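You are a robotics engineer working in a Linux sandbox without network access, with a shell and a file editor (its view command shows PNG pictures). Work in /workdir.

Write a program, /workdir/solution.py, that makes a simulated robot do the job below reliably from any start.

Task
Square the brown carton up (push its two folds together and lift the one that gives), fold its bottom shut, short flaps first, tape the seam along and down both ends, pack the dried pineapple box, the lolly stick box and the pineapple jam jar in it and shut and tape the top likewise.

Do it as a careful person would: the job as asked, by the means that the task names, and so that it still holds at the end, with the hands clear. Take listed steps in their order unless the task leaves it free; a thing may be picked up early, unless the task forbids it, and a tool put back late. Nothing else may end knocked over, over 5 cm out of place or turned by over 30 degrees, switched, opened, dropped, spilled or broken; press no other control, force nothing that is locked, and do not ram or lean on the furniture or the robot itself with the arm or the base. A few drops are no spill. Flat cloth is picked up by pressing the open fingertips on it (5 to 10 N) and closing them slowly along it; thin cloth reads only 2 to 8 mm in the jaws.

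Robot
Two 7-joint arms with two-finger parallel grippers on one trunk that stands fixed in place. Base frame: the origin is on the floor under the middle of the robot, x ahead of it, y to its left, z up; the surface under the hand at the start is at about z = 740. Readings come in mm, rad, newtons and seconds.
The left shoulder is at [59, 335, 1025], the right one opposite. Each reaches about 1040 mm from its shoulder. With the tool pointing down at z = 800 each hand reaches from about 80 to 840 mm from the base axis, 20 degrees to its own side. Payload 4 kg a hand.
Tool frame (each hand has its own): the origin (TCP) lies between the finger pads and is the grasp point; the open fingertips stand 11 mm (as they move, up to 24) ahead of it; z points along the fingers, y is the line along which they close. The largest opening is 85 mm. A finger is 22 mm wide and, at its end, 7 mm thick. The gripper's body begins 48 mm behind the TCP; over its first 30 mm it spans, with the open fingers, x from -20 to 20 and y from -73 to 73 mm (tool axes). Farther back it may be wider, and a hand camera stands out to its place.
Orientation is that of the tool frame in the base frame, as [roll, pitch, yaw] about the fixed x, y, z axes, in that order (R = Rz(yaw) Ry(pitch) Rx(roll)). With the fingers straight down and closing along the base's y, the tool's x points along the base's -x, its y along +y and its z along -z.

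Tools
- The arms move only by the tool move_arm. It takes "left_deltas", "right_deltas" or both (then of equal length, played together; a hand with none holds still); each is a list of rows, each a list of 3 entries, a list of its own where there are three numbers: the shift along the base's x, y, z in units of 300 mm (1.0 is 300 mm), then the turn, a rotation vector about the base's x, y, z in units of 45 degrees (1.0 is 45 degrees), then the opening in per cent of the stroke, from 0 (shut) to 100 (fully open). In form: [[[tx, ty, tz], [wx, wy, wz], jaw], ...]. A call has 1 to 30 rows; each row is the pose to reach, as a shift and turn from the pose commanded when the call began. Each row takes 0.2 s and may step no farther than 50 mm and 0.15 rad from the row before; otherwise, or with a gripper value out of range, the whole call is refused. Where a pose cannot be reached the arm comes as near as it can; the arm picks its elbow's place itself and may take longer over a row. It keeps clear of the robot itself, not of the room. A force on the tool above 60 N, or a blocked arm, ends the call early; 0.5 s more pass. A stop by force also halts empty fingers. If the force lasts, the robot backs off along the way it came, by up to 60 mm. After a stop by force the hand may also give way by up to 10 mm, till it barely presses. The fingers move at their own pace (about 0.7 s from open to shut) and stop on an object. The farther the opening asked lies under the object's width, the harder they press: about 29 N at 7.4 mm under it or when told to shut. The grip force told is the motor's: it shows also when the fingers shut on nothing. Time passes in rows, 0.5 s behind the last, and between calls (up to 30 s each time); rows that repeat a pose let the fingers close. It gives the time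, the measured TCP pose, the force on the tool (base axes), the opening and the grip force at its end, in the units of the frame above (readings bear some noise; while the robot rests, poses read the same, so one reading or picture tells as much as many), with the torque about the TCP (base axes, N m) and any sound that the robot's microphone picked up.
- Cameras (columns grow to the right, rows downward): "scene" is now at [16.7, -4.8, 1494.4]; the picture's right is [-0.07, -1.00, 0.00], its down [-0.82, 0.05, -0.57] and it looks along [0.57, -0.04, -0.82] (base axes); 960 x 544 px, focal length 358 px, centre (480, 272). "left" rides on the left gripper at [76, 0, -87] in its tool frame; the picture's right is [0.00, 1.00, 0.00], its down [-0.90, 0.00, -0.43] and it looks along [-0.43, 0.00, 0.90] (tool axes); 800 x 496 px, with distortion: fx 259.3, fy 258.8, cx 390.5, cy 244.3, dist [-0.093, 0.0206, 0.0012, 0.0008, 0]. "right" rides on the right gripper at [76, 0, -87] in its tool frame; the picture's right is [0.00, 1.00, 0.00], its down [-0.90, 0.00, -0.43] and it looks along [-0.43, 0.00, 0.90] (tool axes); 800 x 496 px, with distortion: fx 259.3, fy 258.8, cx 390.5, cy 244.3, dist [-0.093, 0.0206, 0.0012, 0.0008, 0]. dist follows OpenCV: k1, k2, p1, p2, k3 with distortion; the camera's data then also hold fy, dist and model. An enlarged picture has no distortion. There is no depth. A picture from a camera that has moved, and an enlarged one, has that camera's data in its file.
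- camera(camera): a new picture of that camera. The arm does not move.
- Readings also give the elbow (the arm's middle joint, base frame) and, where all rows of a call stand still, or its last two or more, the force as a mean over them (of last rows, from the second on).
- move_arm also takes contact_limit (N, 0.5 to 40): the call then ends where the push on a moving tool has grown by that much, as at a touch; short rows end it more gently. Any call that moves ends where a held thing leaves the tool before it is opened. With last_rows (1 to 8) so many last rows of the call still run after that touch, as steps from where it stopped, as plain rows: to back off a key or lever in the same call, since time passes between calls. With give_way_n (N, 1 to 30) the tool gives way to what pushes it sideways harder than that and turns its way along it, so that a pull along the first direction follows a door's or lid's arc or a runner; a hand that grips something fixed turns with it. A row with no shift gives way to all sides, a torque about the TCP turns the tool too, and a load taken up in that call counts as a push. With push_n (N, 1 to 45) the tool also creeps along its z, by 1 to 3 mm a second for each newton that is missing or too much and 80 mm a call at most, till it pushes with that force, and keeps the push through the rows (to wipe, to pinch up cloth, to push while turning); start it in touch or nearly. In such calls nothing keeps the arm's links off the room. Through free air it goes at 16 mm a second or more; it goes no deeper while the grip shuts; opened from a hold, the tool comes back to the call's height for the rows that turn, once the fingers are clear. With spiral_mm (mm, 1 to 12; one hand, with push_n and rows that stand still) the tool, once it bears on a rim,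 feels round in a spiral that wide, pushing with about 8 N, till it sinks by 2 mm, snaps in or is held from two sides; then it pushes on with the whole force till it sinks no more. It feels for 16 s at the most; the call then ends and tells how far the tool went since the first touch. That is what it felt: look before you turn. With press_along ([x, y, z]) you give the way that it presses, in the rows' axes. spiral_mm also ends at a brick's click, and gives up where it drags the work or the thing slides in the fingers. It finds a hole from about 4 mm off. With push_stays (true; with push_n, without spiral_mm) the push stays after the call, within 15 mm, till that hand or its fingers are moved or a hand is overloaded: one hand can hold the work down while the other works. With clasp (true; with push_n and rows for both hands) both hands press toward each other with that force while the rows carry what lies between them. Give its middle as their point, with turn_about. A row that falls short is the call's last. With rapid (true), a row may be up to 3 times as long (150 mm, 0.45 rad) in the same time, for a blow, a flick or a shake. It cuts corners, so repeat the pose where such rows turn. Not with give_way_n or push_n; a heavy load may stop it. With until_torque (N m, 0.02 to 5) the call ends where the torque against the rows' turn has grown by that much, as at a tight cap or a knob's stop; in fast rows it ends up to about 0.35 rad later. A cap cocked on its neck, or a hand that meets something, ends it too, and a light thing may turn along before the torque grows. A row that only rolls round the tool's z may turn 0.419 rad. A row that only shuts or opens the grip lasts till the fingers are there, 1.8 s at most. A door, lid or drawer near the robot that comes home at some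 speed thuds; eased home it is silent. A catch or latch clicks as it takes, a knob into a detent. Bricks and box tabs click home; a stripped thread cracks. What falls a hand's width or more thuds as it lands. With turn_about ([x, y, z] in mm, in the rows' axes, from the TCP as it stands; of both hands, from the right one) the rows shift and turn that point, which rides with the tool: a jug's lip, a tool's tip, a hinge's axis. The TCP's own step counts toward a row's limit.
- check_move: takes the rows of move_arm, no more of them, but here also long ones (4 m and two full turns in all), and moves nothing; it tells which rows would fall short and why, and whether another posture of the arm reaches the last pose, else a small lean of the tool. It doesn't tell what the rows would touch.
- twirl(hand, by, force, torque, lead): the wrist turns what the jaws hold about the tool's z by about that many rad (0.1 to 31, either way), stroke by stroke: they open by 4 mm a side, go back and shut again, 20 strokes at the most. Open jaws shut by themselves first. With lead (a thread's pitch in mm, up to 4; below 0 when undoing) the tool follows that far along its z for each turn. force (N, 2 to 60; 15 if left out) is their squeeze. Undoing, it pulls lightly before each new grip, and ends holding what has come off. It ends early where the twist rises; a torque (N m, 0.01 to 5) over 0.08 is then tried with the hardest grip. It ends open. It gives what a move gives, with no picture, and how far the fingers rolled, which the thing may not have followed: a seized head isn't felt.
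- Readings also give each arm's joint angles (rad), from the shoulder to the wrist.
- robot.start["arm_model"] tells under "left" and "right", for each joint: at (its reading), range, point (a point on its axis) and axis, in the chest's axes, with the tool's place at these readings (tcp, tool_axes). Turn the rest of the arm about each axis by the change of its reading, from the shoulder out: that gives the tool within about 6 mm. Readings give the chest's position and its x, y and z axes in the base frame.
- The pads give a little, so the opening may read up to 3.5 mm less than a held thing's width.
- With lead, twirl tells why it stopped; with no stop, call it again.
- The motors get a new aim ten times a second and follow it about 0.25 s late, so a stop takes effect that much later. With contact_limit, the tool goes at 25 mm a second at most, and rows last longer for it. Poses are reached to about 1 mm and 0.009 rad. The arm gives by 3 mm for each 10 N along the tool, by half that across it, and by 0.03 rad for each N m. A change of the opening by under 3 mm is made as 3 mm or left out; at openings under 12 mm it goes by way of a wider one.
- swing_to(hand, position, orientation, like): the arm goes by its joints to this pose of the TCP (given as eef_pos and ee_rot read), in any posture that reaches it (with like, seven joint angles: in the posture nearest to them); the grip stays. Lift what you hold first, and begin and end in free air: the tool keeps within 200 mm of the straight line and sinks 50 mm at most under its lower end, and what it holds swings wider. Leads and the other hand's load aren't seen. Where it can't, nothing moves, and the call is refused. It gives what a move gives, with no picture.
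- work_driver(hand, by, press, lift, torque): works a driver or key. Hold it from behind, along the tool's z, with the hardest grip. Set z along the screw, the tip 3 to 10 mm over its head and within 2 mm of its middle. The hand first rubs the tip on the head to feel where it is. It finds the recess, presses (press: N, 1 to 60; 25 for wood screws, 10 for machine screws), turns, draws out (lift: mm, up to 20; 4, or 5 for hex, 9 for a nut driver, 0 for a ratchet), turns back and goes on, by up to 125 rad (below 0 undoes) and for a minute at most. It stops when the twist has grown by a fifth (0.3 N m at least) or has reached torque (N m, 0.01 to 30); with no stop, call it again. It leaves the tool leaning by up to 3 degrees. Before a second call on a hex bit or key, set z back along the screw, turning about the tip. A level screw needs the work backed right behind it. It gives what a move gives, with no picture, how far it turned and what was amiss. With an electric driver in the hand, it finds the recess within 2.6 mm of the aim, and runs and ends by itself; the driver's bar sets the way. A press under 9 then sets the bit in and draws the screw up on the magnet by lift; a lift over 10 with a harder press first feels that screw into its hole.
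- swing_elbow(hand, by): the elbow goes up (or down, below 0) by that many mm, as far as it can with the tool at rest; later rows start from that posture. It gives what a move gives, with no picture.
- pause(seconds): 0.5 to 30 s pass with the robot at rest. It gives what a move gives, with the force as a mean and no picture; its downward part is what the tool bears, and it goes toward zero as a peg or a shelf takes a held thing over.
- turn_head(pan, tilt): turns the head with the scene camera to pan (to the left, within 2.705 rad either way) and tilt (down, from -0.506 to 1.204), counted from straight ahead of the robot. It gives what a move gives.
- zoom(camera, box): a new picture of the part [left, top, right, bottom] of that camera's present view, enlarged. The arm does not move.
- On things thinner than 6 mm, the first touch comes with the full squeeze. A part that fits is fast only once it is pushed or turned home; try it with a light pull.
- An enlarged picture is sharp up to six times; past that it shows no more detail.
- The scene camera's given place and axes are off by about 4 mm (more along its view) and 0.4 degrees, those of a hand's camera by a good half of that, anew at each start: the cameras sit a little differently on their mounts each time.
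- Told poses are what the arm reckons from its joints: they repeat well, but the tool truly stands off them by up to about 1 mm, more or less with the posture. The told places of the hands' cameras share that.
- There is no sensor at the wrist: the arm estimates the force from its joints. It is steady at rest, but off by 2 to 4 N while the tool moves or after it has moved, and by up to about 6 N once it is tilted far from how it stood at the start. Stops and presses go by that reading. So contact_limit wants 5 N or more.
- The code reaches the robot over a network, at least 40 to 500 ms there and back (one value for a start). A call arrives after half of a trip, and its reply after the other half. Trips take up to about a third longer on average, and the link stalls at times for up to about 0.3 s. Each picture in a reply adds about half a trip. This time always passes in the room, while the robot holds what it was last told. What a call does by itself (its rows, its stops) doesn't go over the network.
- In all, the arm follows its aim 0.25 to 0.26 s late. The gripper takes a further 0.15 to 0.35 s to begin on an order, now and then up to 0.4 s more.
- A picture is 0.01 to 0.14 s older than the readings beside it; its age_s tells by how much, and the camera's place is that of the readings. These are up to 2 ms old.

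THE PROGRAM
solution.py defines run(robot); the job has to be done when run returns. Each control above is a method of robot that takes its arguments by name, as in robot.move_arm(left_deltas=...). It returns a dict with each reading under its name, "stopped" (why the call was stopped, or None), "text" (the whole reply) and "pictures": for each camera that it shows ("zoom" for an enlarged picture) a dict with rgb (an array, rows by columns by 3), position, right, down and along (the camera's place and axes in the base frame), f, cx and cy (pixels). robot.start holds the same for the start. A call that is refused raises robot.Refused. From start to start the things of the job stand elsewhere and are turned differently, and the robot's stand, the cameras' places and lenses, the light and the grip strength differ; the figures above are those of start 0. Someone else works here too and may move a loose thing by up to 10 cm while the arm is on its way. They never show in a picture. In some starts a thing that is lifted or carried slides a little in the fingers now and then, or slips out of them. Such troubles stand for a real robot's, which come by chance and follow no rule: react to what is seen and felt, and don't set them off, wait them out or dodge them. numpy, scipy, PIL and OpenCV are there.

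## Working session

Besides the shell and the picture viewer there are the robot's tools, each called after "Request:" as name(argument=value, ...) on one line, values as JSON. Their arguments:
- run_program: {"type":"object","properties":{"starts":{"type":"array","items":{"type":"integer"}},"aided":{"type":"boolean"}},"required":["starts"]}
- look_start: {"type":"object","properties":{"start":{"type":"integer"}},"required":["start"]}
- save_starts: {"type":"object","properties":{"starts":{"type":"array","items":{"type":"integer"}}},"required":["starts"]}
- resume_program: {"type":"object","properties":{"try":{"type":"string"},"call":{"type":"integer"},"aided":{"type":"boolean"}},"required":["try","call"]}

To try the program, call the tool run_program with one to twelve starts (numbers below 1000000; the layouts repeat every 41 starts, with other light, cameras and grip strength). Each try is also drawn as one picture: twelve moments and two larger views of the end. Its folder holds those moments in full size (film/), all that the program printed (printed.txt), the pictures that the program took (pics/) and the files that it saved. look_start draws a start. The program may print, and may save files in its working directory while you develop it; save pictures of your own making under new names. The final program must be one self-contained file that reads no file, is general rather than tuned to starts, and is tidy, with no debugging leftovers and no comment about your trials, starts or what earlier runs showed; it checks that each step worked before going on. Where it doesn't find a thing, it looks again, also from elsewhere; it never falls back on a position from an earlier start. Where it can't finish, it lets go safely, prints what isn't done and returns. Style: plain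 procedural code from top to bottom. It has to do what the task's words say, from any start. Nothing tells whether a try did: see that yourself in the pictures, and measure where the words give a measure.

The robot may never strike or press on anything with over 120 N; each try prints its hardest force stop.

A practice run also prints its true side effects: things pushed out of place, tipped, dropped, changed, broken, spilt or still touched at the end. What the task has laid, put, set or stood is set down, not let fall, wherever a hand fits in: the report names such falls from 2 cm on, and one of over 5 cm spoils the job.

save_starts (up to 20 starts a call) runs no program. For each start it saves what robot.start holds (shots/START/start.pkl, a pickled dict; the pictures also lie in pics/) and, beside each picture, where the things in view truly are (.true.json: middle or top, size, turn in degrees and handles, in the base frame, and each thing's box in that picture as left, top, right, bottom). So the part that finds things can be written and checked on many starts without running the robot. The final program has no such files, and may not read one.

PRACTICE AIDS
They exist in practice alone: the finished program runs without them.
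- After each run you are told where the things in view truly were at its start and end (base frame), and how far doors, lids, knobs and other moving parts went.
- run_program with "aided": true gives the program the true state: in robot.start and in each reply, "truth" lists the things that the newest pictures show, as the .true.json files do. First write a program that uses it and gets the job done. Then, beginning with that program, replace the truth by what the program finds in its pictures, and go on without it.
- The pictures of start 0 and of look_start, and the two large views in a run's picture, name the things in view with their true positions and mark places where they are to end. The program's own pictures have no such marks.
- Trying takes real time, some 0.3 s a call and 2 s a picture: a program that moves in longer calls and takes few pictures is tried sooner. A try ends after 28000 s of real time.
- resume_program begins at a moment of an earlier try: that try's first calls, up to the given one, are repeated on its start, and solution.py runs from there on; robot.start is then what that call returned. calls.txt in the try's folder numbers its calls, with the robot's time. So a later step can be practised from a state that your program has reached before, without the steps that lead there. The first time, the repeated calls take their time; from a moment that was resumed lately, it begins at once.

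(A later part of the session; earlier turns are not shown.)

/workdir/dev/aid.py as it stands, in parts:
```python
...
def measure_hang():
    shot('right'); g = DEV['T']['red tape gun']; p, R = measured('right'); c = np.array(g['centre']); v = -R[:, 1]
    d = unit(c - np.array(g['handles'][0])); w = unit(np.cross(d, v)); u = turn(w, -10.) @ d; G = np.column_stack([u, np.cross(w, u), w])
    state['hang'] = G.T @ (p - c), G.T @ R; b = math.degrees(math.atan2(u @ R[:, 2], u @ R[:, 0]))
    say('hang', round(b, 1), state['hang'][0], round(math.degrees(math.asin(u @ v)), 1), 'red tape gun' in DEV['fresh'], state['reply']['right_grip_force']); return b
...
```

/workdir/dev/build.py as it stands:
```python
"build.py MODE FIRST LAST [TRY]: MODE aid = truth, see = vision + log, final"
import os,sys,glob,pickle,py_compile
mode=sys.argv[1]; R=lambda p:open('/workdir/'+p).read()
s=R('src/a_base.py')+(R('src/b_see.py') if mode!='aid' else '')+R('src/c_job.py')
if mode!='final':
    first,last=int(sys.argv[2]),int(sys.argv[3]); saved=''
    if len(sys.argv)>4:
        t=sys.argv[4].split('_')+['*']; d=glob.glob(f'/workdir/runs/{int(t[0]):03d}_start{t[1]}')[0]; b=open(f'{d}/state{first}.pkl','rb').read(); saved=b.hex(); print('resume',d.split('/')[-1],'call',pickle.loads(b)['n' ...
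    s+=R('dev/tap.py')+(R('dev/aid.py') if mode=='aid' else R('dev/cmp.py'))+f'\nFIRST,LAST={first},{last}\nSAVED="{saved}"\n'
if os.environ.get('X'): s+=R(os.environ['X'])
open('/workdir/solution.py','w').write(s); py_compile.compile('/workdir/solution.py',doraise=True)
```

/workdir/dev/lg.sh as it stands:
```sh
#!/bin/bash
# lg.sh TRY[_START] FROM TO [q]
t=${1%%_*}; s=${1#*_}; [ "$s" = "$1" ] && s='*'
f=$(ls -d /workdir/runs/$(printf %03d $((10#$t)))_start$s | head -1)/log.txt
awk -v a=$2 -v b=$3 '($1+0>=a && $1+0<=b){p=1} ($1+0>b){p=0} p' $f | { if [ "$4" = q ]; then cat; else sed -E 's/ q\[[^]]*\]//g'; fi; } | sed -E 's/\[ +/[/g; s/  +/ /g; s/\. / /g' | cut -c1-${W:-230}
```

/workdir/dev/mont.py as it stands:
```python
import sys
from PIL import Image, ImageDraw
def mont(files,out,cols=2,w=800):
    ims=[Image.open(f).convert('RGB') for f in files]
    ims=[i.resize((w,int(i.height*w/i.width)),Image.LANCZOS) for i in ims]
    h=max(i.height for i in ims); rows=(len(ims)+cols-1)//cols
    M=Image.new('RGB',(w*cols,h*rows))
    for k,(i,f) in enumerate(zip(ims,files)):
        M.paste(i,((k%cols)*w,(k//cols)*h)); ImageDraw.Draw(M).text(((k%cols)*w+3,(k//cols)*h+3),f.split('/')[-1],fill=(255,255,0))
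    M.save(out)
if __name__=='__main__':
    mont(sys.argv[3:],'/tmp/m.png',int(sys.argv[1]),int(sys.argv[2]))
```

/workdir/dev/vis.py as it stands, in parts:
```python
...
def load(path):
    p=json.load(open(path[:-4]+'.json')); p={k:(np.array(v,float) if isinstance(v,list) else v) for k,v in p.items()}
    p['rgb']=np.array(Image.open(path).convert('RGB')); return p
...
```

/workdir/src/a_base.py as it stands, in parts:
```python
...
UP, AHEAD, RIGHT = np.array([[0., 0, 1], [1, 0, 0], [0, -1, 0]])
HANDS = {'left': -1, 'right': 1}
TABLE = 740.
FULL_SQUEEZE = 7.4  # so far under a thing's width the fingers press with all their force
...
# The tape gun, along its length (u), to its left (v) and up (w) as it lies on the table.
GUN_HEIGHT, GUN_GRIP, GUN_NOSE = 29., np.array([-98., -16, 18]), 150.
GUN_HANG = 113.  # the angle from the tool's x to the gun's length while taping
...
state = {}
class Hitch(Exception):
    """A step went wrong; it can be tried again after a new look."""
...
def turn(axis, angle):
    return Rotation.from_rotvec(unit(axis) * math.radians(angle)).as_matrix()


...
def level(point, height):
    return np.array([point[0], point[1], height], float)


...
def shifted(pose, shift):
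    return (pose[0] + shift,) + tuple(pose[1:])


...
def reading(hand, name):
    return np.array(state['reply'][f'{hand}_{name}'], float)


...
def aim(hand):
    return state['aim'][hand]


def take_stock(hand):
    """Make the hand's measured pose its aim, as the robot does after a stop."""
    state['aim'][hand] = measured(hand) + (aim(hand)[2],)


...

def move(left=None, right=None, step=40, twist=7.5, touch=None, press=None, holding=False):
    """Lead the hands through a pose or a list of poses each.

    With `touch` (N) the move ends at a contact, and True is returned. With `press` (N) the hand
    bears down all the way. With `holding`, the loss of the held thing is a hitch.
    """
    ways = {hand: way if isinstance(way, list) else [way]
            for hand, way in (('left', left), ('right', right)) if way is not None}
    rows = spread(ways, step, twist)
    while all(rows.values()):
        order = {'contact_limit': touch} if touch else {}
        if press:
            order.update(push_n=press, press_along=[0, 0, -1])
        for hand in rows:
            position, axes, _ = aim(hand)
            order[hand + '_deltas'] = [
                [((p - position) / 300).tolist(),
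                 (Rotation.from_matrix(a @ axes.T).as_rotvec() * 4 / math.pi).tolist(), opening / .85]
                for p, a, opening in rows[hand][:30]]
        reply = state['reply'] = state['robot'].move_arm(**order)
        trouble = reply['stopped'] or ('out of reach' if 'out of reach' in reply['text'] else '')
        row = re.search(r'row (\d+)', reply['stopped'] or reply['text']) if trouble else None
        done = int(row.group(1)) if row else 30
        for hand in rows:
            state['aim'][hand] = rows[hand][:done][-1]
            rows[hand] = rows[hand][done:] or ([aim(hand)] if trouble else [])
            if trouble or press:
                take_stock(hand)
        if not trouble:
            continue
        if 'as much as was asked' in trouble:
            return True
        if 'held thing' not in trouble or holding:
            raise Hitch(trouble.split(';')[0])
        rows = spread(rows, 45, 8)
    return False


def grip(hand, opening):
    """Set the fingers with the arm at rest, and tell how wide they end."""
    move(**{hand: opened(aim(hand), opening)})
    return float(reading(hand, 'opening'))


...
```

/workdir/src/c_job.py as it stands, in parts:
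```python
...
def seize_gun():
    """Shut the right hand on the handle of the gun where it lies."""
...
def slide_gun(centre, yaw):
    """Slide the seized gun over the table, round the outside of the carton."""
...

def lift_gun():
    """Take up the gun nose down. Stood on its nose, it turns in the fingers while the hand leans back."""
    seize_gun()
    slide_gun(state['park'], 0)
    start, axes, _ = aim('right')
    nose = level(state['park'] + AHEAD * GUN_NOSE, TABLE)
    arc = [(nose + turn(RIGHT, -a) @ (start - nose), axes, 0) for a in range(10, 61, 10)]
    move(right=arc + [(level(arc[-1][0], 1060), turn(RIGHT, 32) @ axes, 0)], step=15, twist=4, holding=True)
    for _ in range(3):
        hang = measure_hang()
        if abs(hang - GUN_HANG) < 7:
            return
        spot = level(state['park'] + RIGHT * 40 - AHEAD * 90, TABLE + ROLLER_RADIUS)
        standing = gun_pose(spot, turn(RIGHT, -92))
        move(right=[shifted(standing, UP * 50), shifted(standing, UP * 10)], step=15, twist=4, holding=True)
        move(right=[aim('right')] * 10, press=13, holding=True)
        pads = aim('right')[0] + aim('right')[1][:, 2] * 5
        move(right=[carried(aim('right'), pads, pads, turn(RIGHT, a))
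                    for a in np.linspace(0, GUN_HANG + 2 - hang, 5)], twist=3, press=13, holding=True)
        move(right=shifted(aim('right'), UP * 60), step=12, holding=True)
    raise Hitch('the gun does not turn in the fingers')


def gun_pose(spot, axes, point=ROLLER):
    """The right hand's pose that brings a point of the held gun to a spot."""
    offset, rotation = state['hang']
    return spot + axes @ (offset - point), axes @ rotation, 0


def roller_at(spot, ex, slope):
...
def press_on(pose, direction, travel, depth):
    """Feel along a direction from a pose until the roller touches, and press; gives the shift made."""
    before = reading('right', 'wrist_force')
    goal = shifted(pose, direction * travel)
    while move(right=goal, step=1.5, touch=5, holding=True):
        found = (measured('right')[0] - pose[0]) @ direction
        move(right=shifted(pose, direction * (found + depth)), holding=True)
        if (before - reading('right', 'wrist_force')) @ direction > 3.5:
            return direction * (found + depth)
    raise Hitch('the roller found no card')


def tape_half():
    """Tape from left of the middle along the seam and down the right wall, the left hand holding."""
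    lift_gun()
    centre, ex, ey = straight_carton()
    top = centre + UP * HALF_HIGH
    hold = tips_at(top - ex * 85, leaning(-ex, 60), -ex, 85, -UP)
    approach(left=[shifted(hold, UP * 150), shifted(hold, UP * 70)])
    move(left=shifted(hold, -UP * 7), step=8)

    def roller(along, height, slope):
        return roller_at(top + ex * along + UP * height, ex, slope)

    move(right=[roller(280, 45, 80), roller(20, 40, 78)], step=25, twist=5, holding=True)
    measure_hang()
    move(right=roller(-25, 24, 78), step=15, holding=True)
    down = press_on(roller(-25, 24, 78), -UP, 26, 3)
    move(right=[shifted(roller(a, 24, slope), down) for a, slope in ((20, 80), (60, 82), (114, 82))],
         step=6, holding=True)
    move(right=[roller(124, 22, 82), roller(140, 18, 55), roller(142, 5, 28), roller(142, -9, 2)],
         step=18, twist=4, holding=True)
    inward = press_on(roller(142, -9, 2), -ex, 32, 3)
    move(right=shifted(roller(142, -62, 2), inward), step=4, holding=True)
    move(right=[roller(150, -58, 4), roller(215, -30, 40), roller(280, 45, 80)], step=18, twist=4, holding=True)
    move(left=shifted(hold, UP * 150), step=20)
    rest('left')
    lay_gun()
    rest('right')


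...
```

Request:
resume_program(try="042_start40", call=74, aided=true)

```text
start 40: the program ran to its end; ended at 366 s after 80 calls; force stops 0; side effects: none; picture: runs/046_start40/film.png
truly, at the start (base frame, mm): brown carton middle [392.0, -122.0, 742.0], turned -51.0 degrees; dried pineapple box middle [513.0, 178.0, 764.0], turned 63.0 degrees; brown carton inside top [359.0, -148.0, 823.0], turned -51.0 degrees; lolly stick box middle [589.0, 140.0, 759.0], turned 63.0 degrees; pineapple jam jar middle [442.0, 214.0, 774.0], turned 63.0 degrees; brown carton back wall middle [491.0, -247.0, 751.0], turned to 178.0 degrees (shut 90.0, open 0.0); brown carton back bottom flap middle [422.0, -302.0, 751.0], turned to 0.0 degrees (shut 90.0, open 0.0); teal goods tray middle [518.0, 176.0, 745.0], turned 63.0 degrees; brown carton back top flap middle [561.0, -191.0, 751.0], turned to 0.0 degrees (shut 90.0, open 0.0); brown carton left top flap middle [439.0, -45.0, 748.0], turned to 0.0 degrees (shut 90.0, open 0.0); brown carton front bottom flap middle [322.0, -177.0, 742.0], turned to 0.0 degrees (shut 90.0, open 0.0); carton leaflet middle [764.0, -257.0, 873.0], turned -77.0 degrees; brown carton left wall middle [373.0, -98.0, 748.0], turned to 2.0 degrees (shut 90.0, open 0.0); brown carton left bottom flap middle [306.0, -151.0, 748.0], turned to 0.0 degrees (shut 90.0, open 0.0); brown carton front top flap middle [461.0, -66.0, 742.0], turned to 0.0 degrees (shut 90.0, open 0.0); red tape gun middle [432.0, -537.0, 769.0], turned 24.0 degrees
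truly, at the end (base frame, mm): brown carton middle [349.0, -199.0, 869.0], turned -90.0 degrees; dried pineapple box middle [513.0, 178.0, 764.0], turned 63.0 degrees; brown carton inside top [431.0, -198.0, 911.0], turned -90.0 degrees; lolly stick box middle [589.0, 140.0, 759.0], turned 63.0 degrees; pineapple jam jar middle [442.0, 214.0, 774.0], turned 63.0 degrees; brown carton right bottom flap middle [433.0, -271.0, 914.0], turned to 88.3 degrees (shut 90.0, open 0.0); brown carton right wall middle [432.0, -312.0, 869.0], turned to 88.6 degrees (shut 90.0, open 0.0); brown carton back bottom flap middle [481.0, -201.0, 942.0], turned to 52.2 degrees (shut 90.0, open 0.0); brown carton front bottom flap middle [382.0, -198.0, 942.0], turned to 52.3 degrees (shut 90.0, open 0.0); brown carton right top flap middle [432.0, -312.0, 784.0], turned to -0.0 degrees (shut 90.0, open 0.0); brown carton back wall middle [513.0, -201.0, 869.0], turned to 91.4 degrees (shut 90.0, open 0.0); red tape gun middle [437.0, -599.0, 769.0], turned 0.0 degrees; brown carton left bottom flap middle [430.0, -129.0, 914.0], turned to 88.3 degrees (shut 90.0, open 0.0); brown carton back top flap middle [512.0, -201.0, 780.0], turned to 1.9 degrees (shut 90.0, open 0.0); brown carton front top flap middle [350.0, -199.0, 780.0], turned to 0.0 degrees (shut 90.0, open 0.0); brown carton left wall middle [431.0, -88.0, 869.0], turned to 88.6 degrees (shut 90.0, open 0.0)
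truly, parts that move: brown carton back wall turns from 90 (shut) to 0 (open) degrees: 178 at the start, 91.4 to 178 on the way, 91.4 at the end; brown carton back bottom flap turns from 90 (shut) to 0 (open) degrees: 0 at the start, 0 to 52.2 on the way, 52.2 at the end; brown carton back top flap turns from 90 (shut) to 0 (open) degrees: 0 at the start, 0 to 1.9 on the way, 1.9 at the end; brown carton left top flap turns from 90 (shut) to 0 (open) degrees: 0 at the start, 0 to 0 on the way, 0 at the end; brown carton front bottom flap turns from 90 (shut) to 0 (open) degrees: 0 at the start, 0 to 52.3 on the way, 52.3 at the end; brown carton left wall turns from 90 (shut) to 0 (open) degrees: 2 at the start, 2 to 88.6 on the way, 88.6 at the end; brown carton left bottom flap turns from 90 (shut) to 0 (open) degrees: 0 at the start, 0 to 88.3 on the way, 88.3 at the end; brown carton front top flap turns from 90 (shut) to 0 (open) degrees: 0 at the start, 0 to 0 on the way, 0 at the end
== 5 trial [4.2] call 74 t221 C[ 431. -200.  869.] y-90 t90 p89 bb52 fb52 lb88 rb88
depth 4.2 22.1 22.0
hang 55.3 [-115.7  -16.5   10.4] 0.3 True 22.3
25
hang 73.4 [-119.7  -16.9    5.2] -0.2 True 22.7
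45
hang 73.8 [-119.6  -17.1    4.4] -0.3 True 22.7
60
hang 73.7 [-118.6  -16.8    5.1] 0.0 True 22.0
72
hang 73.6 [-119.3  -16.6    4.9] -0.2 True 22.5
hang 74.1 [-119.   -16.7    4.5] -0.1 True 37.4
{'name': 'red tape gun', 'centre': [438.0, -600.0, 769.0], 'size': [307.0, 125.0, 58.0], 'yaw': 0.0, 'tilt': 0, 'foot_top_z': [740.0, 798.0], 'handles': [[344.0, -617.0, 769.0]]}
== 6 trial [3] call 102 t272 C[ 431. -200.  869.] y-90 t90 p89 bb52 fb52 lb88 rb88
depth 3 22.1 15.0
hang 68.9 [-118.7  -17.4    5.8] -0.3 True 15.7
25
hang 72.1 [-119.7  -16.2    4. ] 0.3 True 15.0
45
hang 72.5 [-119.8  -17.1    4.4] 0.1 True 15.5
60
hang 72.6 [-119.6  -16.     4.3] 0.4 True 15.2
72
hang 73.1 [-119.6  -16.3    3.4] 0.1 True 15.2
hang 72.9 [-119.4  -16.     4.5] 0.4 True 36.8
{'name': 'red tape gun', 'centre': [437.0, -600.0, 769.0], 'size': [307.0, 125.0, 58.0], 'yaw': 0.0, 'tilt': 0, 'foot_top_z': [740.0, 798.0], 'handles': [[344.0, -617.0, 769.0]]}
== 7 trial [2.2] call 130 t324 C[ 431. -200.  869.] y-90 t90 p89 bb52 fb52 lb88 rb88
depth 2.2 22.1 11.5
hang 76.5 [-119.7  -16.4    4.8] 0.3 True 10.5
25
hang 96.9 [-120.7  -16.8   -2.2] -0.4 True 10.8
45
hang 120.5 [-120.4  -17.1  -10.4] -0.4 True 10.9
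hang 120.4 [-120.8  -16.5  -10.6] 0.1 True 36.7
{'name': 'red tape gun', 'centre': [437.0, -599.0, 769.0], 'size': [307.0, 125.0, 58.0], 'yaw': 0.0, 'tilt': 0, 'foot_top_z': [740.0, 798.0], 'handles': [[344.0, -617.0, 769.0]]}
== end 154 365.9 C[ 431. -200.  869.] y-90 t90 p89 bb52 fb52 lb88 rb88
```

```bash
cd /workdir; python3 - <<'EOF'
s=open('src/c_job.py').read()
old=s[s.index("def lift_gun"):s.index("def gun_pose")]
new='''def lift_gun():
    """Take up the gun and let it swing nose down in an eased grip, the hand leaning back from it."""
    seize_gun()
    slide_gun(state['park'], 0)
    start, axes, _ = aim('right')
    width, strength = reading('right', 'opening'), reading('right', 'grip_force')
    force, tilt = 13, 34
    eased = width - FULL_SQUEEZE * force / strength
    grip('right', eased)
    nose = level(state['park'] + AHEAD * GUN_NOSE, TABLE)
    arc = [(nose + turn(RIGHT, -a) @ (start - nose), axes, eased) for a in range(10, 61, 10)]
    high = level(arc[-1][0], 1060)
    move(right=arc + [(high, axes, eased)], step=15, holding=True)
    for _ in range(4):
        move(right=(high, turn(RIGHT, tilt) @ axes, eased), twist=3, holding=True)
        grip('right', 0)
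        hang = measure_hang()
        if hang > GUN_HANG - 5:
            return
        if hang < 85:
            force -= 2
        tilt += min(GUN_HANG - hang, 12)
        eased = width - FULL_SQUEEZE * force / strength
        grip('right', eased)
    grip('right', 0)
    raise Hitch('the gun does not swing down in the fingers')


'''
s=s.replace(old,new)
open('src/c_job.py','w').write(s)
s=open('src/a_base.py').read()
s=s.replace("np.array([-98., -16, 18])","np.array([-104., -16, 18])")
s=s.replace("touch=None, press=None, holding=False):","touch=None, holding=False):")
s=s.replace("""With `touch` (N) the move ends at a contact, and True is returned. With `press` (N) the hand
    bears down all the way. With `holding`, the loss of the held thing is a hitch.""","""With `touch` (N) the move ends at a contact, and True is returned. With `holding`,
    the loss of the held thing is a hitch.""")
s=s.replace("""        if press:
            order.update(push_n=press, press_along=[0, 0, -1])
""","").replace("if trouble or press:","if trouble:")
open('src/a_base.py','w').write(s)
EOF
python3 dev/build.py aid 5 7 42_40
```

```text
resume 042_start40 call 74
```

Request:
resume_program(try="042_start40", call=74, aided=true)

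```text
start 40: the program ran to its end; ended at 440 s after 88 calls; force stops 0; side effects: order carton back bottom is still touched; order gun is still touched; picture: runs/047_start40/film.png
truly, at the start (base frame, mm): brown carton middle [392.0, -122.0, 742.0], turned -51.0 degrees; dried pineapple box middle [513.0, 178.0, 764.0], turned 63.0 degrees; brown carton inside top [359.0, -148.0, 823.0], turned -51.0 degrees; lolly stick box middle [589.0, 140.0, 759.0], turned 63.0 degrees; pineapple jam jar middle [442.0, 214.0, 774.0], turned 63.0 degrees; brown carton back wall middle [491.0, -247.0, 751.0], turned to 178.0 degrees (shut 90.0, open 0.0); brown carton back bottom flap middle [422.0, -302.0, 751.0], turned to 0.0 degrees (shut 90.0, open 0.0); teal goods tray middle [518.0, 176.0, 745.0], turned 63.0 degrees; brown carton back top flap middle [561.0, -191.0, 751.0], turned to 0.0 degrees (shut 90.0, open 0.0); brown carton left top flap middle [439.0, -45.0, 748.0], turned to 0.0 degrees (shut 90.0, open 0.0); brown carton front bottom flap middle [322.0, -177.0, 742.0], turned to 0.0 degrees (shut 90.0, open 0.0); carton leaflet middle [764.0, -257.0, 873.0], turned -77.0 degrees; brown carton left wall middle [373.0, -98.0, 748.0], turned to 2.0 degrees (shut 90.0, open 0.0); brown carton left bottom flap middle [306.0, -151.0, 748.0], turned to 0.0 degrees (shut 90.0, open 0.0); brown carton front top flap middle [461.0, -66.0, 742.0], turned to 0.0 degrees (shut 90.0, open 0.0); red tape gun middle [432.0, -537.0, 769.0], turned 24.0 degrees
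truly, at the end (base frame, mm): brown carton middle [515.0, -182.0, 869.0], turned 93.0 degrees; dried pineapple box middle [513.0, 178.0, 764.0], turned 63.0 degrees; brown carton inside top [433.0, -186.0, 911.0], turned 93.0 degrees; lolly stick box middle [589.0, 140.0, 759.0], turned 63.0 degrees; pineapple jam jar middle [442.0, 214.0, 774.0], turned 63.0 degrees; brown carton right bottom flap middle [429.0, -113.0, 913.0], turned to 89.7 degrees (shut 90.0, open 0.0); brown carton right wall middle [428.0, -72.0, 869.0], turned to 88.6 degrees (shut 90.0, open 0.0); brown carton back bottom flap middle [392.0, -184.0, 917.0], turned to 89.9 degrees (shut 90.0, open 0.0); brown carton front bottom flap middle [474.0, -184.0, 917.0], turned to 90.0 degrees (shut 90.0, open 0.0); brown carton back wall middle [351.0, -186.0, 869.0], turned to 91.4 degrees (shut 90.0, open 0.0); brown carton left bottom flap middle [437.0, -255.0, 913.0], turned to 89.7 degrees (shut 90.0, open 0.0); red tape gun middle [429.0, -450.0, 965.0], turned 90.0 degrees; brown carton right top flap middle [428.0, -72.0, 784.0], turned to -0.0 degrees (shut 90.0, open 0.0); brown carton back top flap middle [351.0, -186.0, 780.0], turned to 0.1 degrees (shut 90.0, open 0.0); brown carton front top flap middle [514.0, -182.0, 780.0], turned to 1.1 degrees (shut 90.0, open 0.0); brown carton left wall middle [438.0, -296.0, 869.0], turned to 88.6 degrees (shut 90.0, open 0.0)
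truly, parts that move: brown carton back wall turns from 90 (shut) to 0 (open) degrees: 178 at the start, 91.3 to 178 on the way, 91.4 at the end; brown carton back bottom flap turns from 90 (shut) to 0 (open) degrees: 0 at the start, 0 to 90 on the way, 89.9 at the end; brown carton back top flap turns from 90 (shut) to 0 (open) degrees: 0 at the start, -0.6 to 1.9 on the way, 0.1 at the end; brown carton left top flap turns from 90 (shut) to 0 (open) degrees: 0 at the start, 0 to 0 on the way, -0 at the end; brown carton front bottom flap turns from 90 (shut) to 0 (open) degrees: 0 at the start, 0 to 90 on the way, 90 at the end; brown carton left wall turns from 90 (shut) to 0 (open) degrees: 2 at the start, 2 to 88.7 on the way, 88.6 at the end; brown carton left bottom flap turns from 90 (shut) to 0 (open) degrees: 0 at the start, 0 to 89.7 on the way, 89.7 at the end; brown carton front top flap turns from 90 (shut) to 0 (open) degrees: 0 at the start, 0 to 1.5 on the way, 1.1 at the end
== 5 tape_half  call 74 t221 C[ 431. -200.  869.] y-90 t90 p89 bb52 fb52 lb88 rb88
hang 105.7 [-125.7  -16.7   -6.8] 0.0 True 36.9
hang 115.6 [-125.2  -17.1   -9.9] -0.3 True 36.8
hang 116.2 [-125.   -17.4   -9.8] -0.2 True 36.9
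== 6 spin  call 112 t316 C[ 432.  -196.5  869. ] y-88 t90 p89 bb90 fb90 lb90 rb90
== 7 tape_half  call 132 t374 C[ 429.  -199.5  869. ] y90 t90 p89 bb90 fb90 lb90 rb90
hang 106.7 [-125.1  -17.1   -6.1] -0.5 True 36.9
hang 112.6 [-125.3  -16.1   -8. ] 0.2 True 36.3
hang 112.8 [-124.3  -17.1   -8.5] -0.0 True 36.3
HITCH the roller found no card
```

```bash
cd /workdir && dev/lg.sh 47 92 165 | sed -E 's/ t90 p89//; s/ lb90 rb90//; s/move_ //; s/o22.1//; s/stopped in row/stop/; s/\(right hand\): the push on the tool//' | grep -v "zoom\|camera\|rest:\|take_post" | cut -c1-170
```

```text
92 t254 tape_half:594 C[431 -200 869.] y-90 bb52 fb52 lb88 rb88 |l [431 -111 1003] F[-1 -1 -2] o85.3/0
93 t257 tape_half:595 C[431 -200 869.] y-90 bb88 fb88 |l [431 -113 934] F[-1 0 10] o86.1/2
94 t262 tape_half:600 C[430.5 -200 869 ] y-90 bb89 fb89 |r [420 -243 1227] F[0 -2 -3] /37
hang 116.2 [-125 -17.4 -9.8] -0.2 True 36.9
96 t264 tape_half:602 C[430.5 -200 869 ] y-90 bb89 fb89 |r [421 -198 1211] F[0 0 -4] /37
97 t267 press_on:580 C[430.5 -200 869 ] y-90 bb90 fb90 |r [421 -199 1199] F[1 1 -2] /36 heard: rip stop 12 (right hand): the force on the tool changed by as much as was a
98 t268 press_on:582 C[430.5 -200 869 ] y-90 bb90 fb90 |r [421 -198 1198] F[0 -1 3] /37
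99 t272 tape_half:604 C[430.5 -200 869 ] y-90 bb90 fb90 |r [421 -319 1196] F[-2 -1 -2] /37 heard: rip, rip, rip
100 t278 tape_half:606 C[430.5 -200 869 ] y-90 bb90 fb90 |r [421 -608 951] F[0 1 -4] /37
101 t282 press_on:580 C[430.5 -200 869 ] y-89 bb90 fb90 |r [422 -590 952] F[-3 -2 -2] /36 stop 15 (right hand): the force on the tool changed by as much as was asked; the
102 t283 press_on:582 C[432 -197 869.] y-89 bb90 fb90 |r [421 -587 951] F[0 -3 -4] /37
103 t286 tape_half:609 C[432 -196.5 869 ] y-88 bb90 fb90 |r [421 -588 898] F[0 0 -2] /37
104 t291 tape_half:610 C[432 -196.5 869 ] y-88 bb90 fb90 |r [421 -494 1232] F[-2 1 -6] /37 heard: snap
105 t294 tape_half:611 C[432 -196.5 869 ] y-88 bb90 fb90 |l [431 -113 1091] F[-1 0 -4] o85.3/0
107 t301 lay_gun:346 C[432 -196.5 869 ] y-88 bb90 fb90 |r [514 -617 1016] F[-2 1 -6] /36
108 t308 lay_gun:350 C[432 -196.5 869 ] y-88 bb90 fb90 |r [330 -617 799] F[-2 0 -1] /37
109 t310 lay_gun:351 C[432 -196.5 869 ] y-88 bb90 fb90 |r [330 -617 786] F[0 0 -2] /37 stop 9 (right hand): the force on the tool changed by as much as was asked; the com
110 t312 leave_gun:275 C[432 -196.5 869 ] y-88 bb90 fb90 |r [330 -618 786] F[1 0 0] o60.3/0
111 t313 leave_gun:276 C[432 -196.5 869 ] y-88 bb90 fb90 |r [330 -616 986] F[2 0 0] o60.3/0
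== 6 spin call 112 t316 C[432 -196.5 869 ] y-88 bb90 fb90
114 t321 swivel:498 C[432 -196.5 869 ] y-88 bb90 fb90 |l [427 -40 956] F[-2 -2 0] o60.3/0 |r [438 -351 954] F[0 0 -1] o60.3/0
115 t324 swivel:499 C[432 -196.5 869 ] y-88 bb90 fb90 |l [426 -47 895] F[0 0 1] o60.3/0 |r [437 -344 895] F[0 2 0] o60.3/0
116 t326 swivel:501 C[433 -196 869.] y-87 bb90 fb90 |l [427 -66 895] F[-4 10 2] o61.1/3 |r [438 -326 894] F[2 -9 0] o60.8/1
117 t332 swivel:504 C[428.5 -199.5 870 ] y1 bb90 fb90 |l [298 -201 894] F[-9 0 0] o60.8/1 |r [559 -199 896] F[9 1 1] o60.8/2
118 t334 swivel:507 C[430 -198.5 869 ] y1 bb90 fb90 |l [281 -198 895] F[0 -2 0] o60.3/0 |r [579 -199 895] F[-1 0 -1] o60.3/0
119 t336 swivel:508 C[430 -198.5 869 ] y1 bb90 fb90 |l [281 -199 1013] F[0 -1 1] o60.3/0 |r [579 -199 1014] F[-1 2 2] o60.3/0
124 t350 swivel:498 C[430 -198.5 869 ] y1 bb90 fb90 |l [428 -72 955] F[-2 -2 0] o60.3/0 |r [432 -325 955] F[0 -2 2] o60.3/0
125 t354 swivel:499 C[430 -198.5 869 ] y1 bb90 fb90 |l [428 -79 894] F[-2 -1 1] o60.3/0 |r [431 -317 895] F[1 -1 1] o60.3/0
126 t355 swivel:501 C[430.5 -198.5 869 ] y1 bb90 fb90 |l [429 -98 895] F[-3 10 3] o60.8/2 |r [433 -299 896] F[0 -11 -1] o60.8/1
127 t362 swivel:504 C[428.5 -201 869 ] y90 bb90 fb90 |l [328 -201 894] F[-9 -1 -1] o60.3/1 |r [529 -200 896] F[8 -2 0] o60.8/1
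128 t363 swivel:507 C[429 -199.5 869 ] y90 bb90 fb90 |l [312 -200 895] F[0 -2 0] o60.3/0 |r [548 -200 896] F[-2 1 2] o60.3/0
129 t365 swivel:508 C[429 -199.5 869 ] y90 bb90 fb90 |l [310 -200 1014] F[0 0 0] o60.3/0 |r [549 -200 1015] F[-2 0 0] o60.3/0
== 7 tape_half call 132 t374 C[429 -199.5 869 ] y90 bb90 fb90
134 t377 look_from_above:756 C[429 -199.5 869 ] y90 bb90 fb90 |r [477 -600 1013] F[-1 -2 1] o60.3/0
gun {'name': 'red tape gun', 'centre': [436.0, -600.0, 769.0], 'size': [307.0, 125.0, 58.0], 'yaw': 0.0, 'tilt': 0, 'foot_top_z': [740.0, 798.0], 'handles': [[343.0, -617
136 t380 seize_gun:257 C[429 -199.5 869 ] y90 bb90 fb90 |r [332 -617 858] F[2 -1 -1] o60.3/0
137 t383 seize_gun:258 C[429 -199.5 869 ] y90 bb90 fb90 |r [332 -616 787] F[0 -1 1] o60.3/0
138 t385 seize_gun:260 C[429 -199.5 869 ] y90 bb90 fb90 |r [332 -616 787] F[2 0 2] /38
139 t386 slide_gun:271 C[429 -199.5 869 ] y90 bb90 fb90 |r [346 -616 787] F[1 0 1] /37
140 t388 lift_gun:309 C[429 -199.5 869 ] y90 bb90 fb90 |r [346 -616 787] F[0 0 2] /12
141 t395 lift_gun:313 C[429 -199.5 869 ] y90 bb90 fb90 |r [513 -616 1060] F[-1 1 -5] /12
142 t398 lift_gun:315 C[429 -199.5 869 ] y90 bb90 fb90 |r [513 -616 1060] F[-2 1 -6] /13
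143 t399 lift_gun:316 C[429 -199.5 869 ] y90 bb90 fb90 |r [514 -616 1060] F[-3 0 -3] /37
hang 106.7 [-125.1 -17.1 -6.1] -0.5 True 36.9
145 t401 lift_gun:324 C[429 -199.5 869 ] y90 bb90 fb90 |r [514 -617 1060] F[-1 1 -4] /12
146 t402 lift_gun:315 C[429 -199.5 869 ] y90 bb90 fb90 |r [513 -616 1060] F[0 -2 -4] /12
147 t404 lift_gun:316 C[429 -199.5 869 ] y90 bb90 fb90 |r [514 -617 1060] F[-2 0 -4] /36
hang 112.6 [-125.3 -16.1 -8 ] 0.2 True 36.3
150 t408 tape_half:594 C[429 -199.5 869 ] y90 bb90 fb90 |l [429 -111 1004] F[-1 0 -2] o85.3/0
151 t410 tape_half:595 C[429.5 -200 869 ] y90 bb90 fb90 |l [429 -111 933] F[-3 2 9] o85.5/1
152 t416 tape_half:600 C[429 -200 869.] y90 bb90 fb90 |r [420 -242 1227] F[1 -2 -6] /36
hang 112.8 [-124.3 -17.1 -8.5] -0.0 True 36.3
154 t417 tape_half:602 C[429 -200 869.] y90 bb90 fb90 |r [420 -198 1210] F[1 -2 -2] /36
155 t420 press_on:580 C[429 -200 869.] y90 bb90 fb90 |r [420 -198 1198] F[-1 -1 -4] /36 heard: rip stop 13 (right hand): the force on the tool changed by as much as was a
156 t421 press_on:582 C[429 -200 869.] y90 bb90 fb90 |r [421 -198 1198] F[-1 -1 2] /37
157 t427 tape_half:604 C[429 -200 869.] y90 bb90 fb90 |r [422 -318 1196] F[-1 -2 -1] /36 heard: rip, rip, rip, rip
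158 t432 tape_half:606 C[429 -200 869.] y90 bb90 fb90 |r [421 -607 953] F[0 0 0] /36
159 t436 press_on:580 C[429.5 -200 869 ] y90 bb90 fb90 |r [422 -590 953] F[-2 -2 -4] /36 stop 13 (right hand): the force on the tool changed by as much as was asked; the 
160 t437 press_on:582 C[430.5 -198 869 ] y91 bb90 fb90 |r [420 -588 952] F[-1 -2 -4] /37
161 t439 press_on:580 C[433 -184 869.] y93 bb90 fb90 |r [420 -575 952] F[-1 -1 -4] /36
HITCH the roller found no card
```

View /workdir/runs/047_start40/film.png

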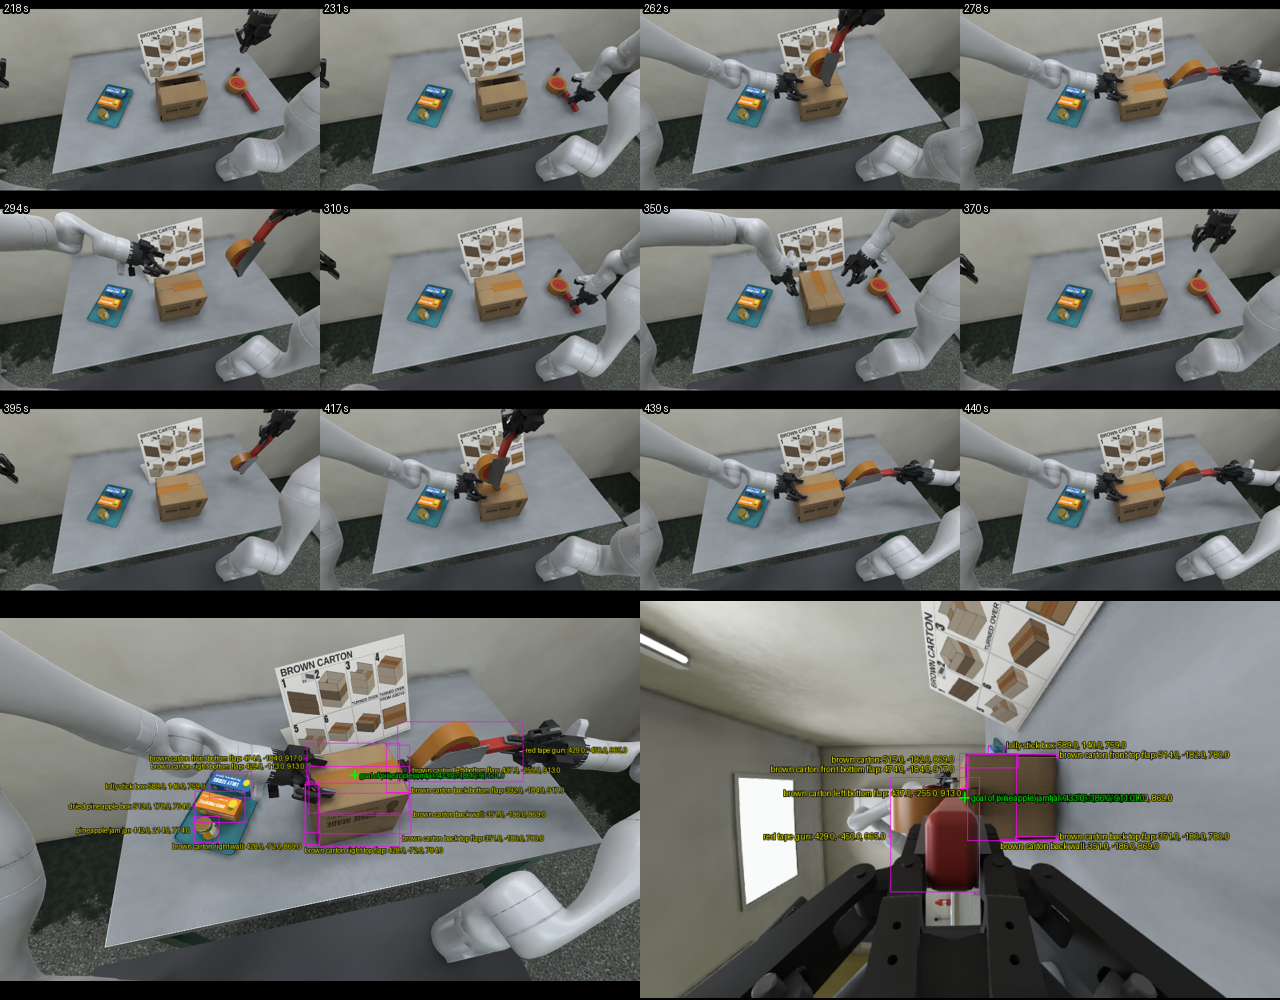

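```bash
cd /workdir && python3 - <<'EOF'
s=open('src/c_job.py').read()
s=s.replace("move(left=shifted(hold, -UP * 7), step=8)","move(left=shifted(hold, -UP * 16), step=8)")
s=s.replace("-UP, 26, 3)","-UP, 26, 4)").replace("-ex, 32, 3)","-ex, 32, 3.5)")
open('src/c_job.py','w').write(s)
EOF
cat > dev/q.sh <<'EOF'
#!/bin/bash
# compact log
/workdir/dev/lg.sh $1 $2 $3 | sed -E 's/ t90 p(88|89|90|91|92)//; s/ lb90 rb90//; s/move_ //; s/o22.1//; s/stopped in row/stop/; s/\((right|left) hand\): the force on the tool changed by as much.*/touch/' | grep -v "zoom\|camera\|rest:\|take_post\|^gun" | grep -E "${4:-.}" | cut -c1-${W:-170}
EOF
chmod +x dev/q.sh; python3 dev/build.py aid 5 9 42_40
```

```text
resume 042_start40 call 74
```

Request:
resume_program(try="042_start40", call=74, aided=true)

```text
start 40: the program ran to its end; ended at 287 s after 30 calls; force stops 0; side effects: order carton front bottom is still touched; order gun is still touched; picture: runs/048_start40/film.png
truly, at the start (base frame, mm): brown carton middle [392.0, -122.0, 742.0], turned -51.0 degrees; dried pineapple box middle [513.0, 178.0, 764.0], turned 63.0 degrees; brown carton inside top [359.0, -148.0, 823.0], turned -51.0 degrees; lolly stick box middle [589.0, 140.0, 759.0], turned 63.0 degrees; pineapple jam jar middle [442.0, 214.0, 774.0], turned 63.0 degrees; brown carton back wall middle [491.0, -247.0, 751.0], turned to 178.0 degrees (shut 90.0, open 0.0); brown carton back bottom flap middle [422.0, -302.0, 751.0], turned to 0.0 degrees (shut 90.0, open 0.0); teal goods tray middle [518.0, 176.0, 745.0], turned 63.0 degrees; brown carton back top flap middle [561.0, -191.0, 751.0], turned to 0.0 degrees (shut 90.0, open 0.0); brown carton left top flap middle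 [439.0, -45.0, 748.0], turned to 0.0 degrees (shut 90.0, open 0.0); brown carton front bottom flap middle [322.0, -177.0, 742.0], turned to 0.0 degrees (shut 90.0, open 0.0); carton leaflet middle [764.0, -257.0, 873.0], turned -77.0 degrees; brown carton left wall middle [373.0, -98.0, 748.0], turned to 2.0 degrees (shut 90.0, open 0.0); brown carton left bottom flap middle [306.0, -151.0, 748.0], turned to 0.0 degrees (shut 90.0, open 0.0); brown carton front top flap middle [461.0, -66.0, 742.0], turned to 0.0 degrees (shut 90.0, open 0.0); red tape gun middle [432.0, -537.0, 769.0], turned 24.0 degrees
truly, at the end (base frame, mm): brown carton middle [353.0, -189.0, 869.0], turned -86.0 degrees; dried pineapple box middle [513.0, 178.0, 764.0], turned 63.0 degrees; brown carton inside top [434.0, -183.0, 911.0], turned -86.0 degrees; lolly stick box middle [589.0, 140.0, 759.0], turned 63.0 degrees; pineapple jam jar middle [442.0, 214.0, 774.0], turned 63.0 degrees; brown carton left bottom flap middle [429.0, -114.0, 913.0], turned to 90.0 degrees (shut 90.0, open 0.0); brown carton left wall middle [427.0, -74.0, 869.0], turned to 88.6 degrees (shut 90.0, open 0.0); brown carton front bottom flap middle [393.0, -186.0, 917.0], turned to 90.2 degrees (shut 90.0, open 0.0); brown carton back bottom flap middle [476.0, -184.0, 917.0], turned to 90.2 degrees (shut 90.0, open 0.0); brown carton back wall middle [516.0, -182.0, 869.0], turned to 91.4 degrees (shut 90.0, open 0.0); brown carton right bottom flap middle [440.0, -256.0, 913.0], turned to 90.0 degrees (shut 90.0, open 0.0); red tape gun middle [431.0, -451.0, 965.0], turned 90.0 degrees; brown carton left top flap middle [427.0, -74.0, 784.0], turned to -0.0 degrees (shut 90.0, open 0.0); brown carton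 back top flap middle [516.0, -182.0, 780.0], turned to 1.0 degrees (shut 90.0, open 0.0); brown carton front top flap middle [353.0, -189.0, 780.0], turned to 1.0 degrees (shut 90.0, open 0.0); brown carton right wall middle [442.0, -297.0, 869.0], turned to 88.7 degrees (shut 90.0, open 0.0)
truly, parts that move: brown carton back wall turns from 90 (shut) to 0 (open) degrees: 178 at the start, 91.3 to 178 on the way, 91.4 at the end; brown carton back bottom flap turns from 90 (shut) to 0 (open) degrees: 0 at the start, 0 to 90.3 on the way, 90.2 at the end; brown carton back top flap turns from 90 (shut) to 0 (open) degrees: 0 at the start, 0 to 1.9 on the way, 1 at the end; brown carton left top flap turns from 90 (shut) to 0 (open) degrees: 0 at the start, 0 to 0 on the way, -0 at the end; brown carton front bottom flap turns from 90 (shut) to 0 (open) degrees: 0 at the start, 0 to 90.3 on the way, 90.2 at the end; brown carton left wall turns from 90 (shut) to 0 (open) degrees: 2 at the start, 2 to 88.7 on the way, 88.6 at the end; brown carton left bottom flap turns from 90 (shut) to 0 (open) degrees: 0 at the start, 0 to 90 on the way, 90 at the end; brown carton front top flap turns from 90 (shut) to 0 (open) degrees: 0 at the start, 0 to 1 on the way, 1 at the end
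== 5 tape_half  call 74 t221 C[ 431. -200.  869.] y-90 t90 p89 bb52 fb52 lb88 rb88
hang 105.3 [-125.4  -17.3   -5.8] -0.6 True 36.9
hang 116.7 [-124.6  -16.2  -10. ] 0.4 True 36.8
hang 116.7 [-124.6  -16.3  -10.1] 0.1 True 37.1
HITCH the roller found no card
```

```bash
cd /workdir && dev/q.sh 48 92 165; python3 dev/mont.py 2 640 runs/048_start40/film/11*.png runs/048_start40/pics/*right.png 2>/dev/null >/dev/null; python3 - <<'EOF'
from PIL import Image
import glob
f=sorted(glob.glob('/workdir/runs/048_start40/pics/*scene.png'))[-1]
im=Image.open(f); im.crop((330,130,730,380)).resize((1200,750),Image.LANCZOS).save('/tmp/m.png')
EOF
```

```text
92 t255 tape_half:594 C[431 -200 869.] y-90 bb52 fb52 lb88 rb88 |l [431 -111 1004] F[-1 0 -1] o85.3/0
93 t258 tape_half:595 C[431 -200 869.] y-90 bb90 fb90 |l [431 -113 932] F[-2 2 22] o86.8/4
94 t263 tape_half:600 C[431 -200 869.] y-90 bb90 fb90 |r [421 -243 1227] F[0 0 -4] /37
hang 116.7 [-124.6 -16.3 -10.1] 0.1 True 37.1
96 t265 tape_half:602 C[431 -200 869.] y-90 bb90 fb90 |r [421 -198 1211] F[0 -1 -2] /37
97 t268 press_on:580 C[431 -200 869.] y-90 bb90 fb90 |r [421 -198 1198] F[0 0 0] /37 heard: rip stop 13 touch
98 t269 press_on:582 C[431 -200 869.] y-90 bb90 fb90 |r [421 -198 1197] F[0 0 8] /37
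99 t274 tape_half:604 C[430.5 -200 869 ] y-90 bb90 fb90 |r [421 -318 1193] F[-1 0 -3] /37 heard: rip, rip, rip, rip
100 t281 tape_half:606 C[430 -200 869.] y-90 bb90 fb90 |r [420 -606 953] F[0 -2 -5] /37
101 t284 press_on:580 C[431.5 -198 869 ] y-89 bb90 fb90 |r [421 -588 953] F[-1 -2 -3] /36 heard: rip stop 16 touch
102 t285 press_on:582 C[433.5 -195 869 ] y-87 bb90 fb90 |r [421 -585 953] F[-1 -2 -3] /37
103 t287 press_on:580 C[434.5 -185.5 869 ] y-86 bb90 fb90 |r [421 -576 953] F[-2 -2 -3] /36
HITCH the roller found no card
```

View /tmp/m.png

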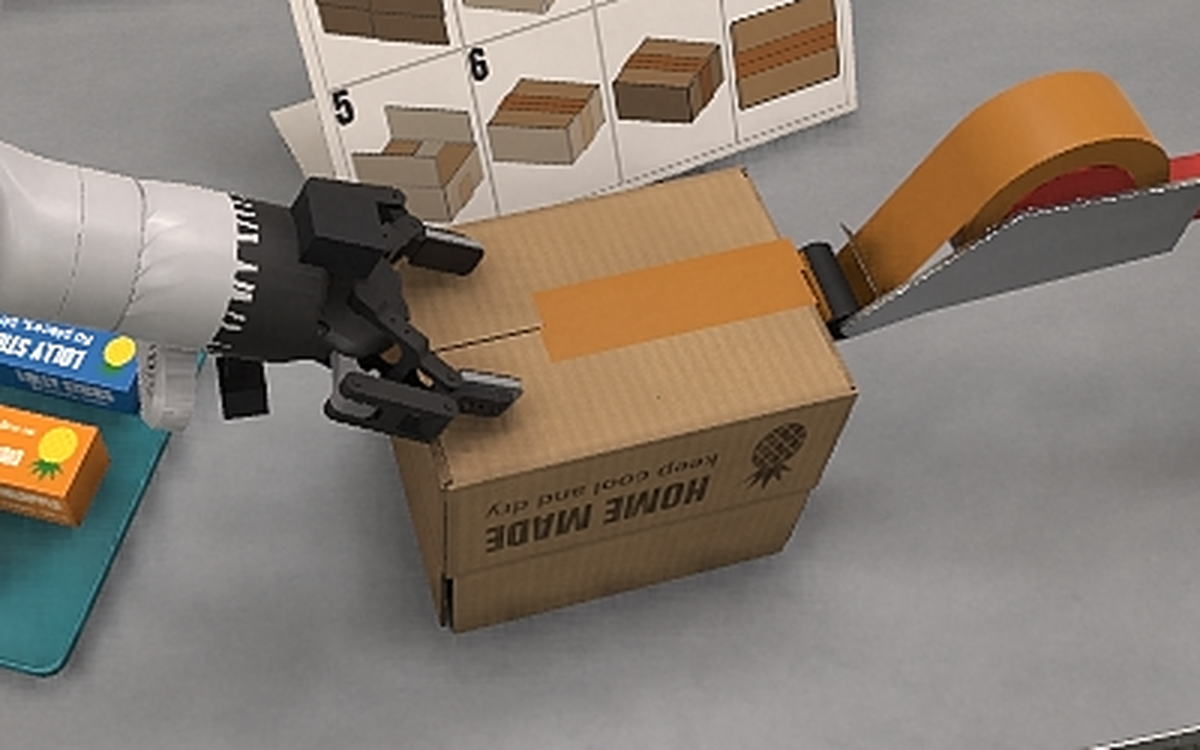

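```bash
cd /workdir && python3 - <<'EOF'
import json,glob
for f in sorted(glob.glob('runs/048_start40/t*.json'))[-3:]:
    r=json.load(open(f))['reply']; print(f,r['clock'],r['left_eef_pos'],r['left_wrist_force'],r['left_opening'],r['right_wrist_force'])
EOF
```

```text
runs/048_start40/t091.json 250.4 [440.2, 446.2, 1102.4] [-1.5, 0.7, -0.4] 0.0 [-1.3, 0.0, -6.1]
runs/048_start40/t095.json 263.2 [430.9, -113.1, 932.2] [-2.0, 2.2, 21.9] 86.8 [0.2, -0.3, -3.7]
runs/048_start40/t104.json 287.2 [431.3, -111.6, 933.5] [-2.5, 1.3, -1.3] 85.3 [-1.5, -2.0, -2.8]
```

```bash
cd /workdir; python3 - <<'EOF'
s=open('src/a_base.py').read()
s=s.replace("""            if trouble:
                take_stock(hand)
        if not trouble:
            continue
""","""        if not trouble:
            continue
        for hand in HANDS:
            take_stock(hand)
""")
open('src/a_base.py','w').write(s)
s=open('src/c_job.py').read()
s=s.replace('''    """Feel along a direction from a pose until the roller touches, and press; gives the shift made."""
    before = reading('right', 'wrist_force')
''','''    """Feel along a direction from a pose until the roller touches, and press; gives the shift made.

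    A stop slackens both arms, so the left hand's hold is renewed.
    """
    before, hold = reading('right', 'wrist_force'), aim('left')
''')
s=s.replace("move(right=shifted(pose, direction * (found + depth)), holding=True)","move(hold, shifted(pose, direction * (found + depth)), step=4, holding=True)")
open('src/c_job.py','w').write(s)
EOF
python3 dev/build.py aid 5 9 42_40
```

```text
resume 042_start40 call 74
```

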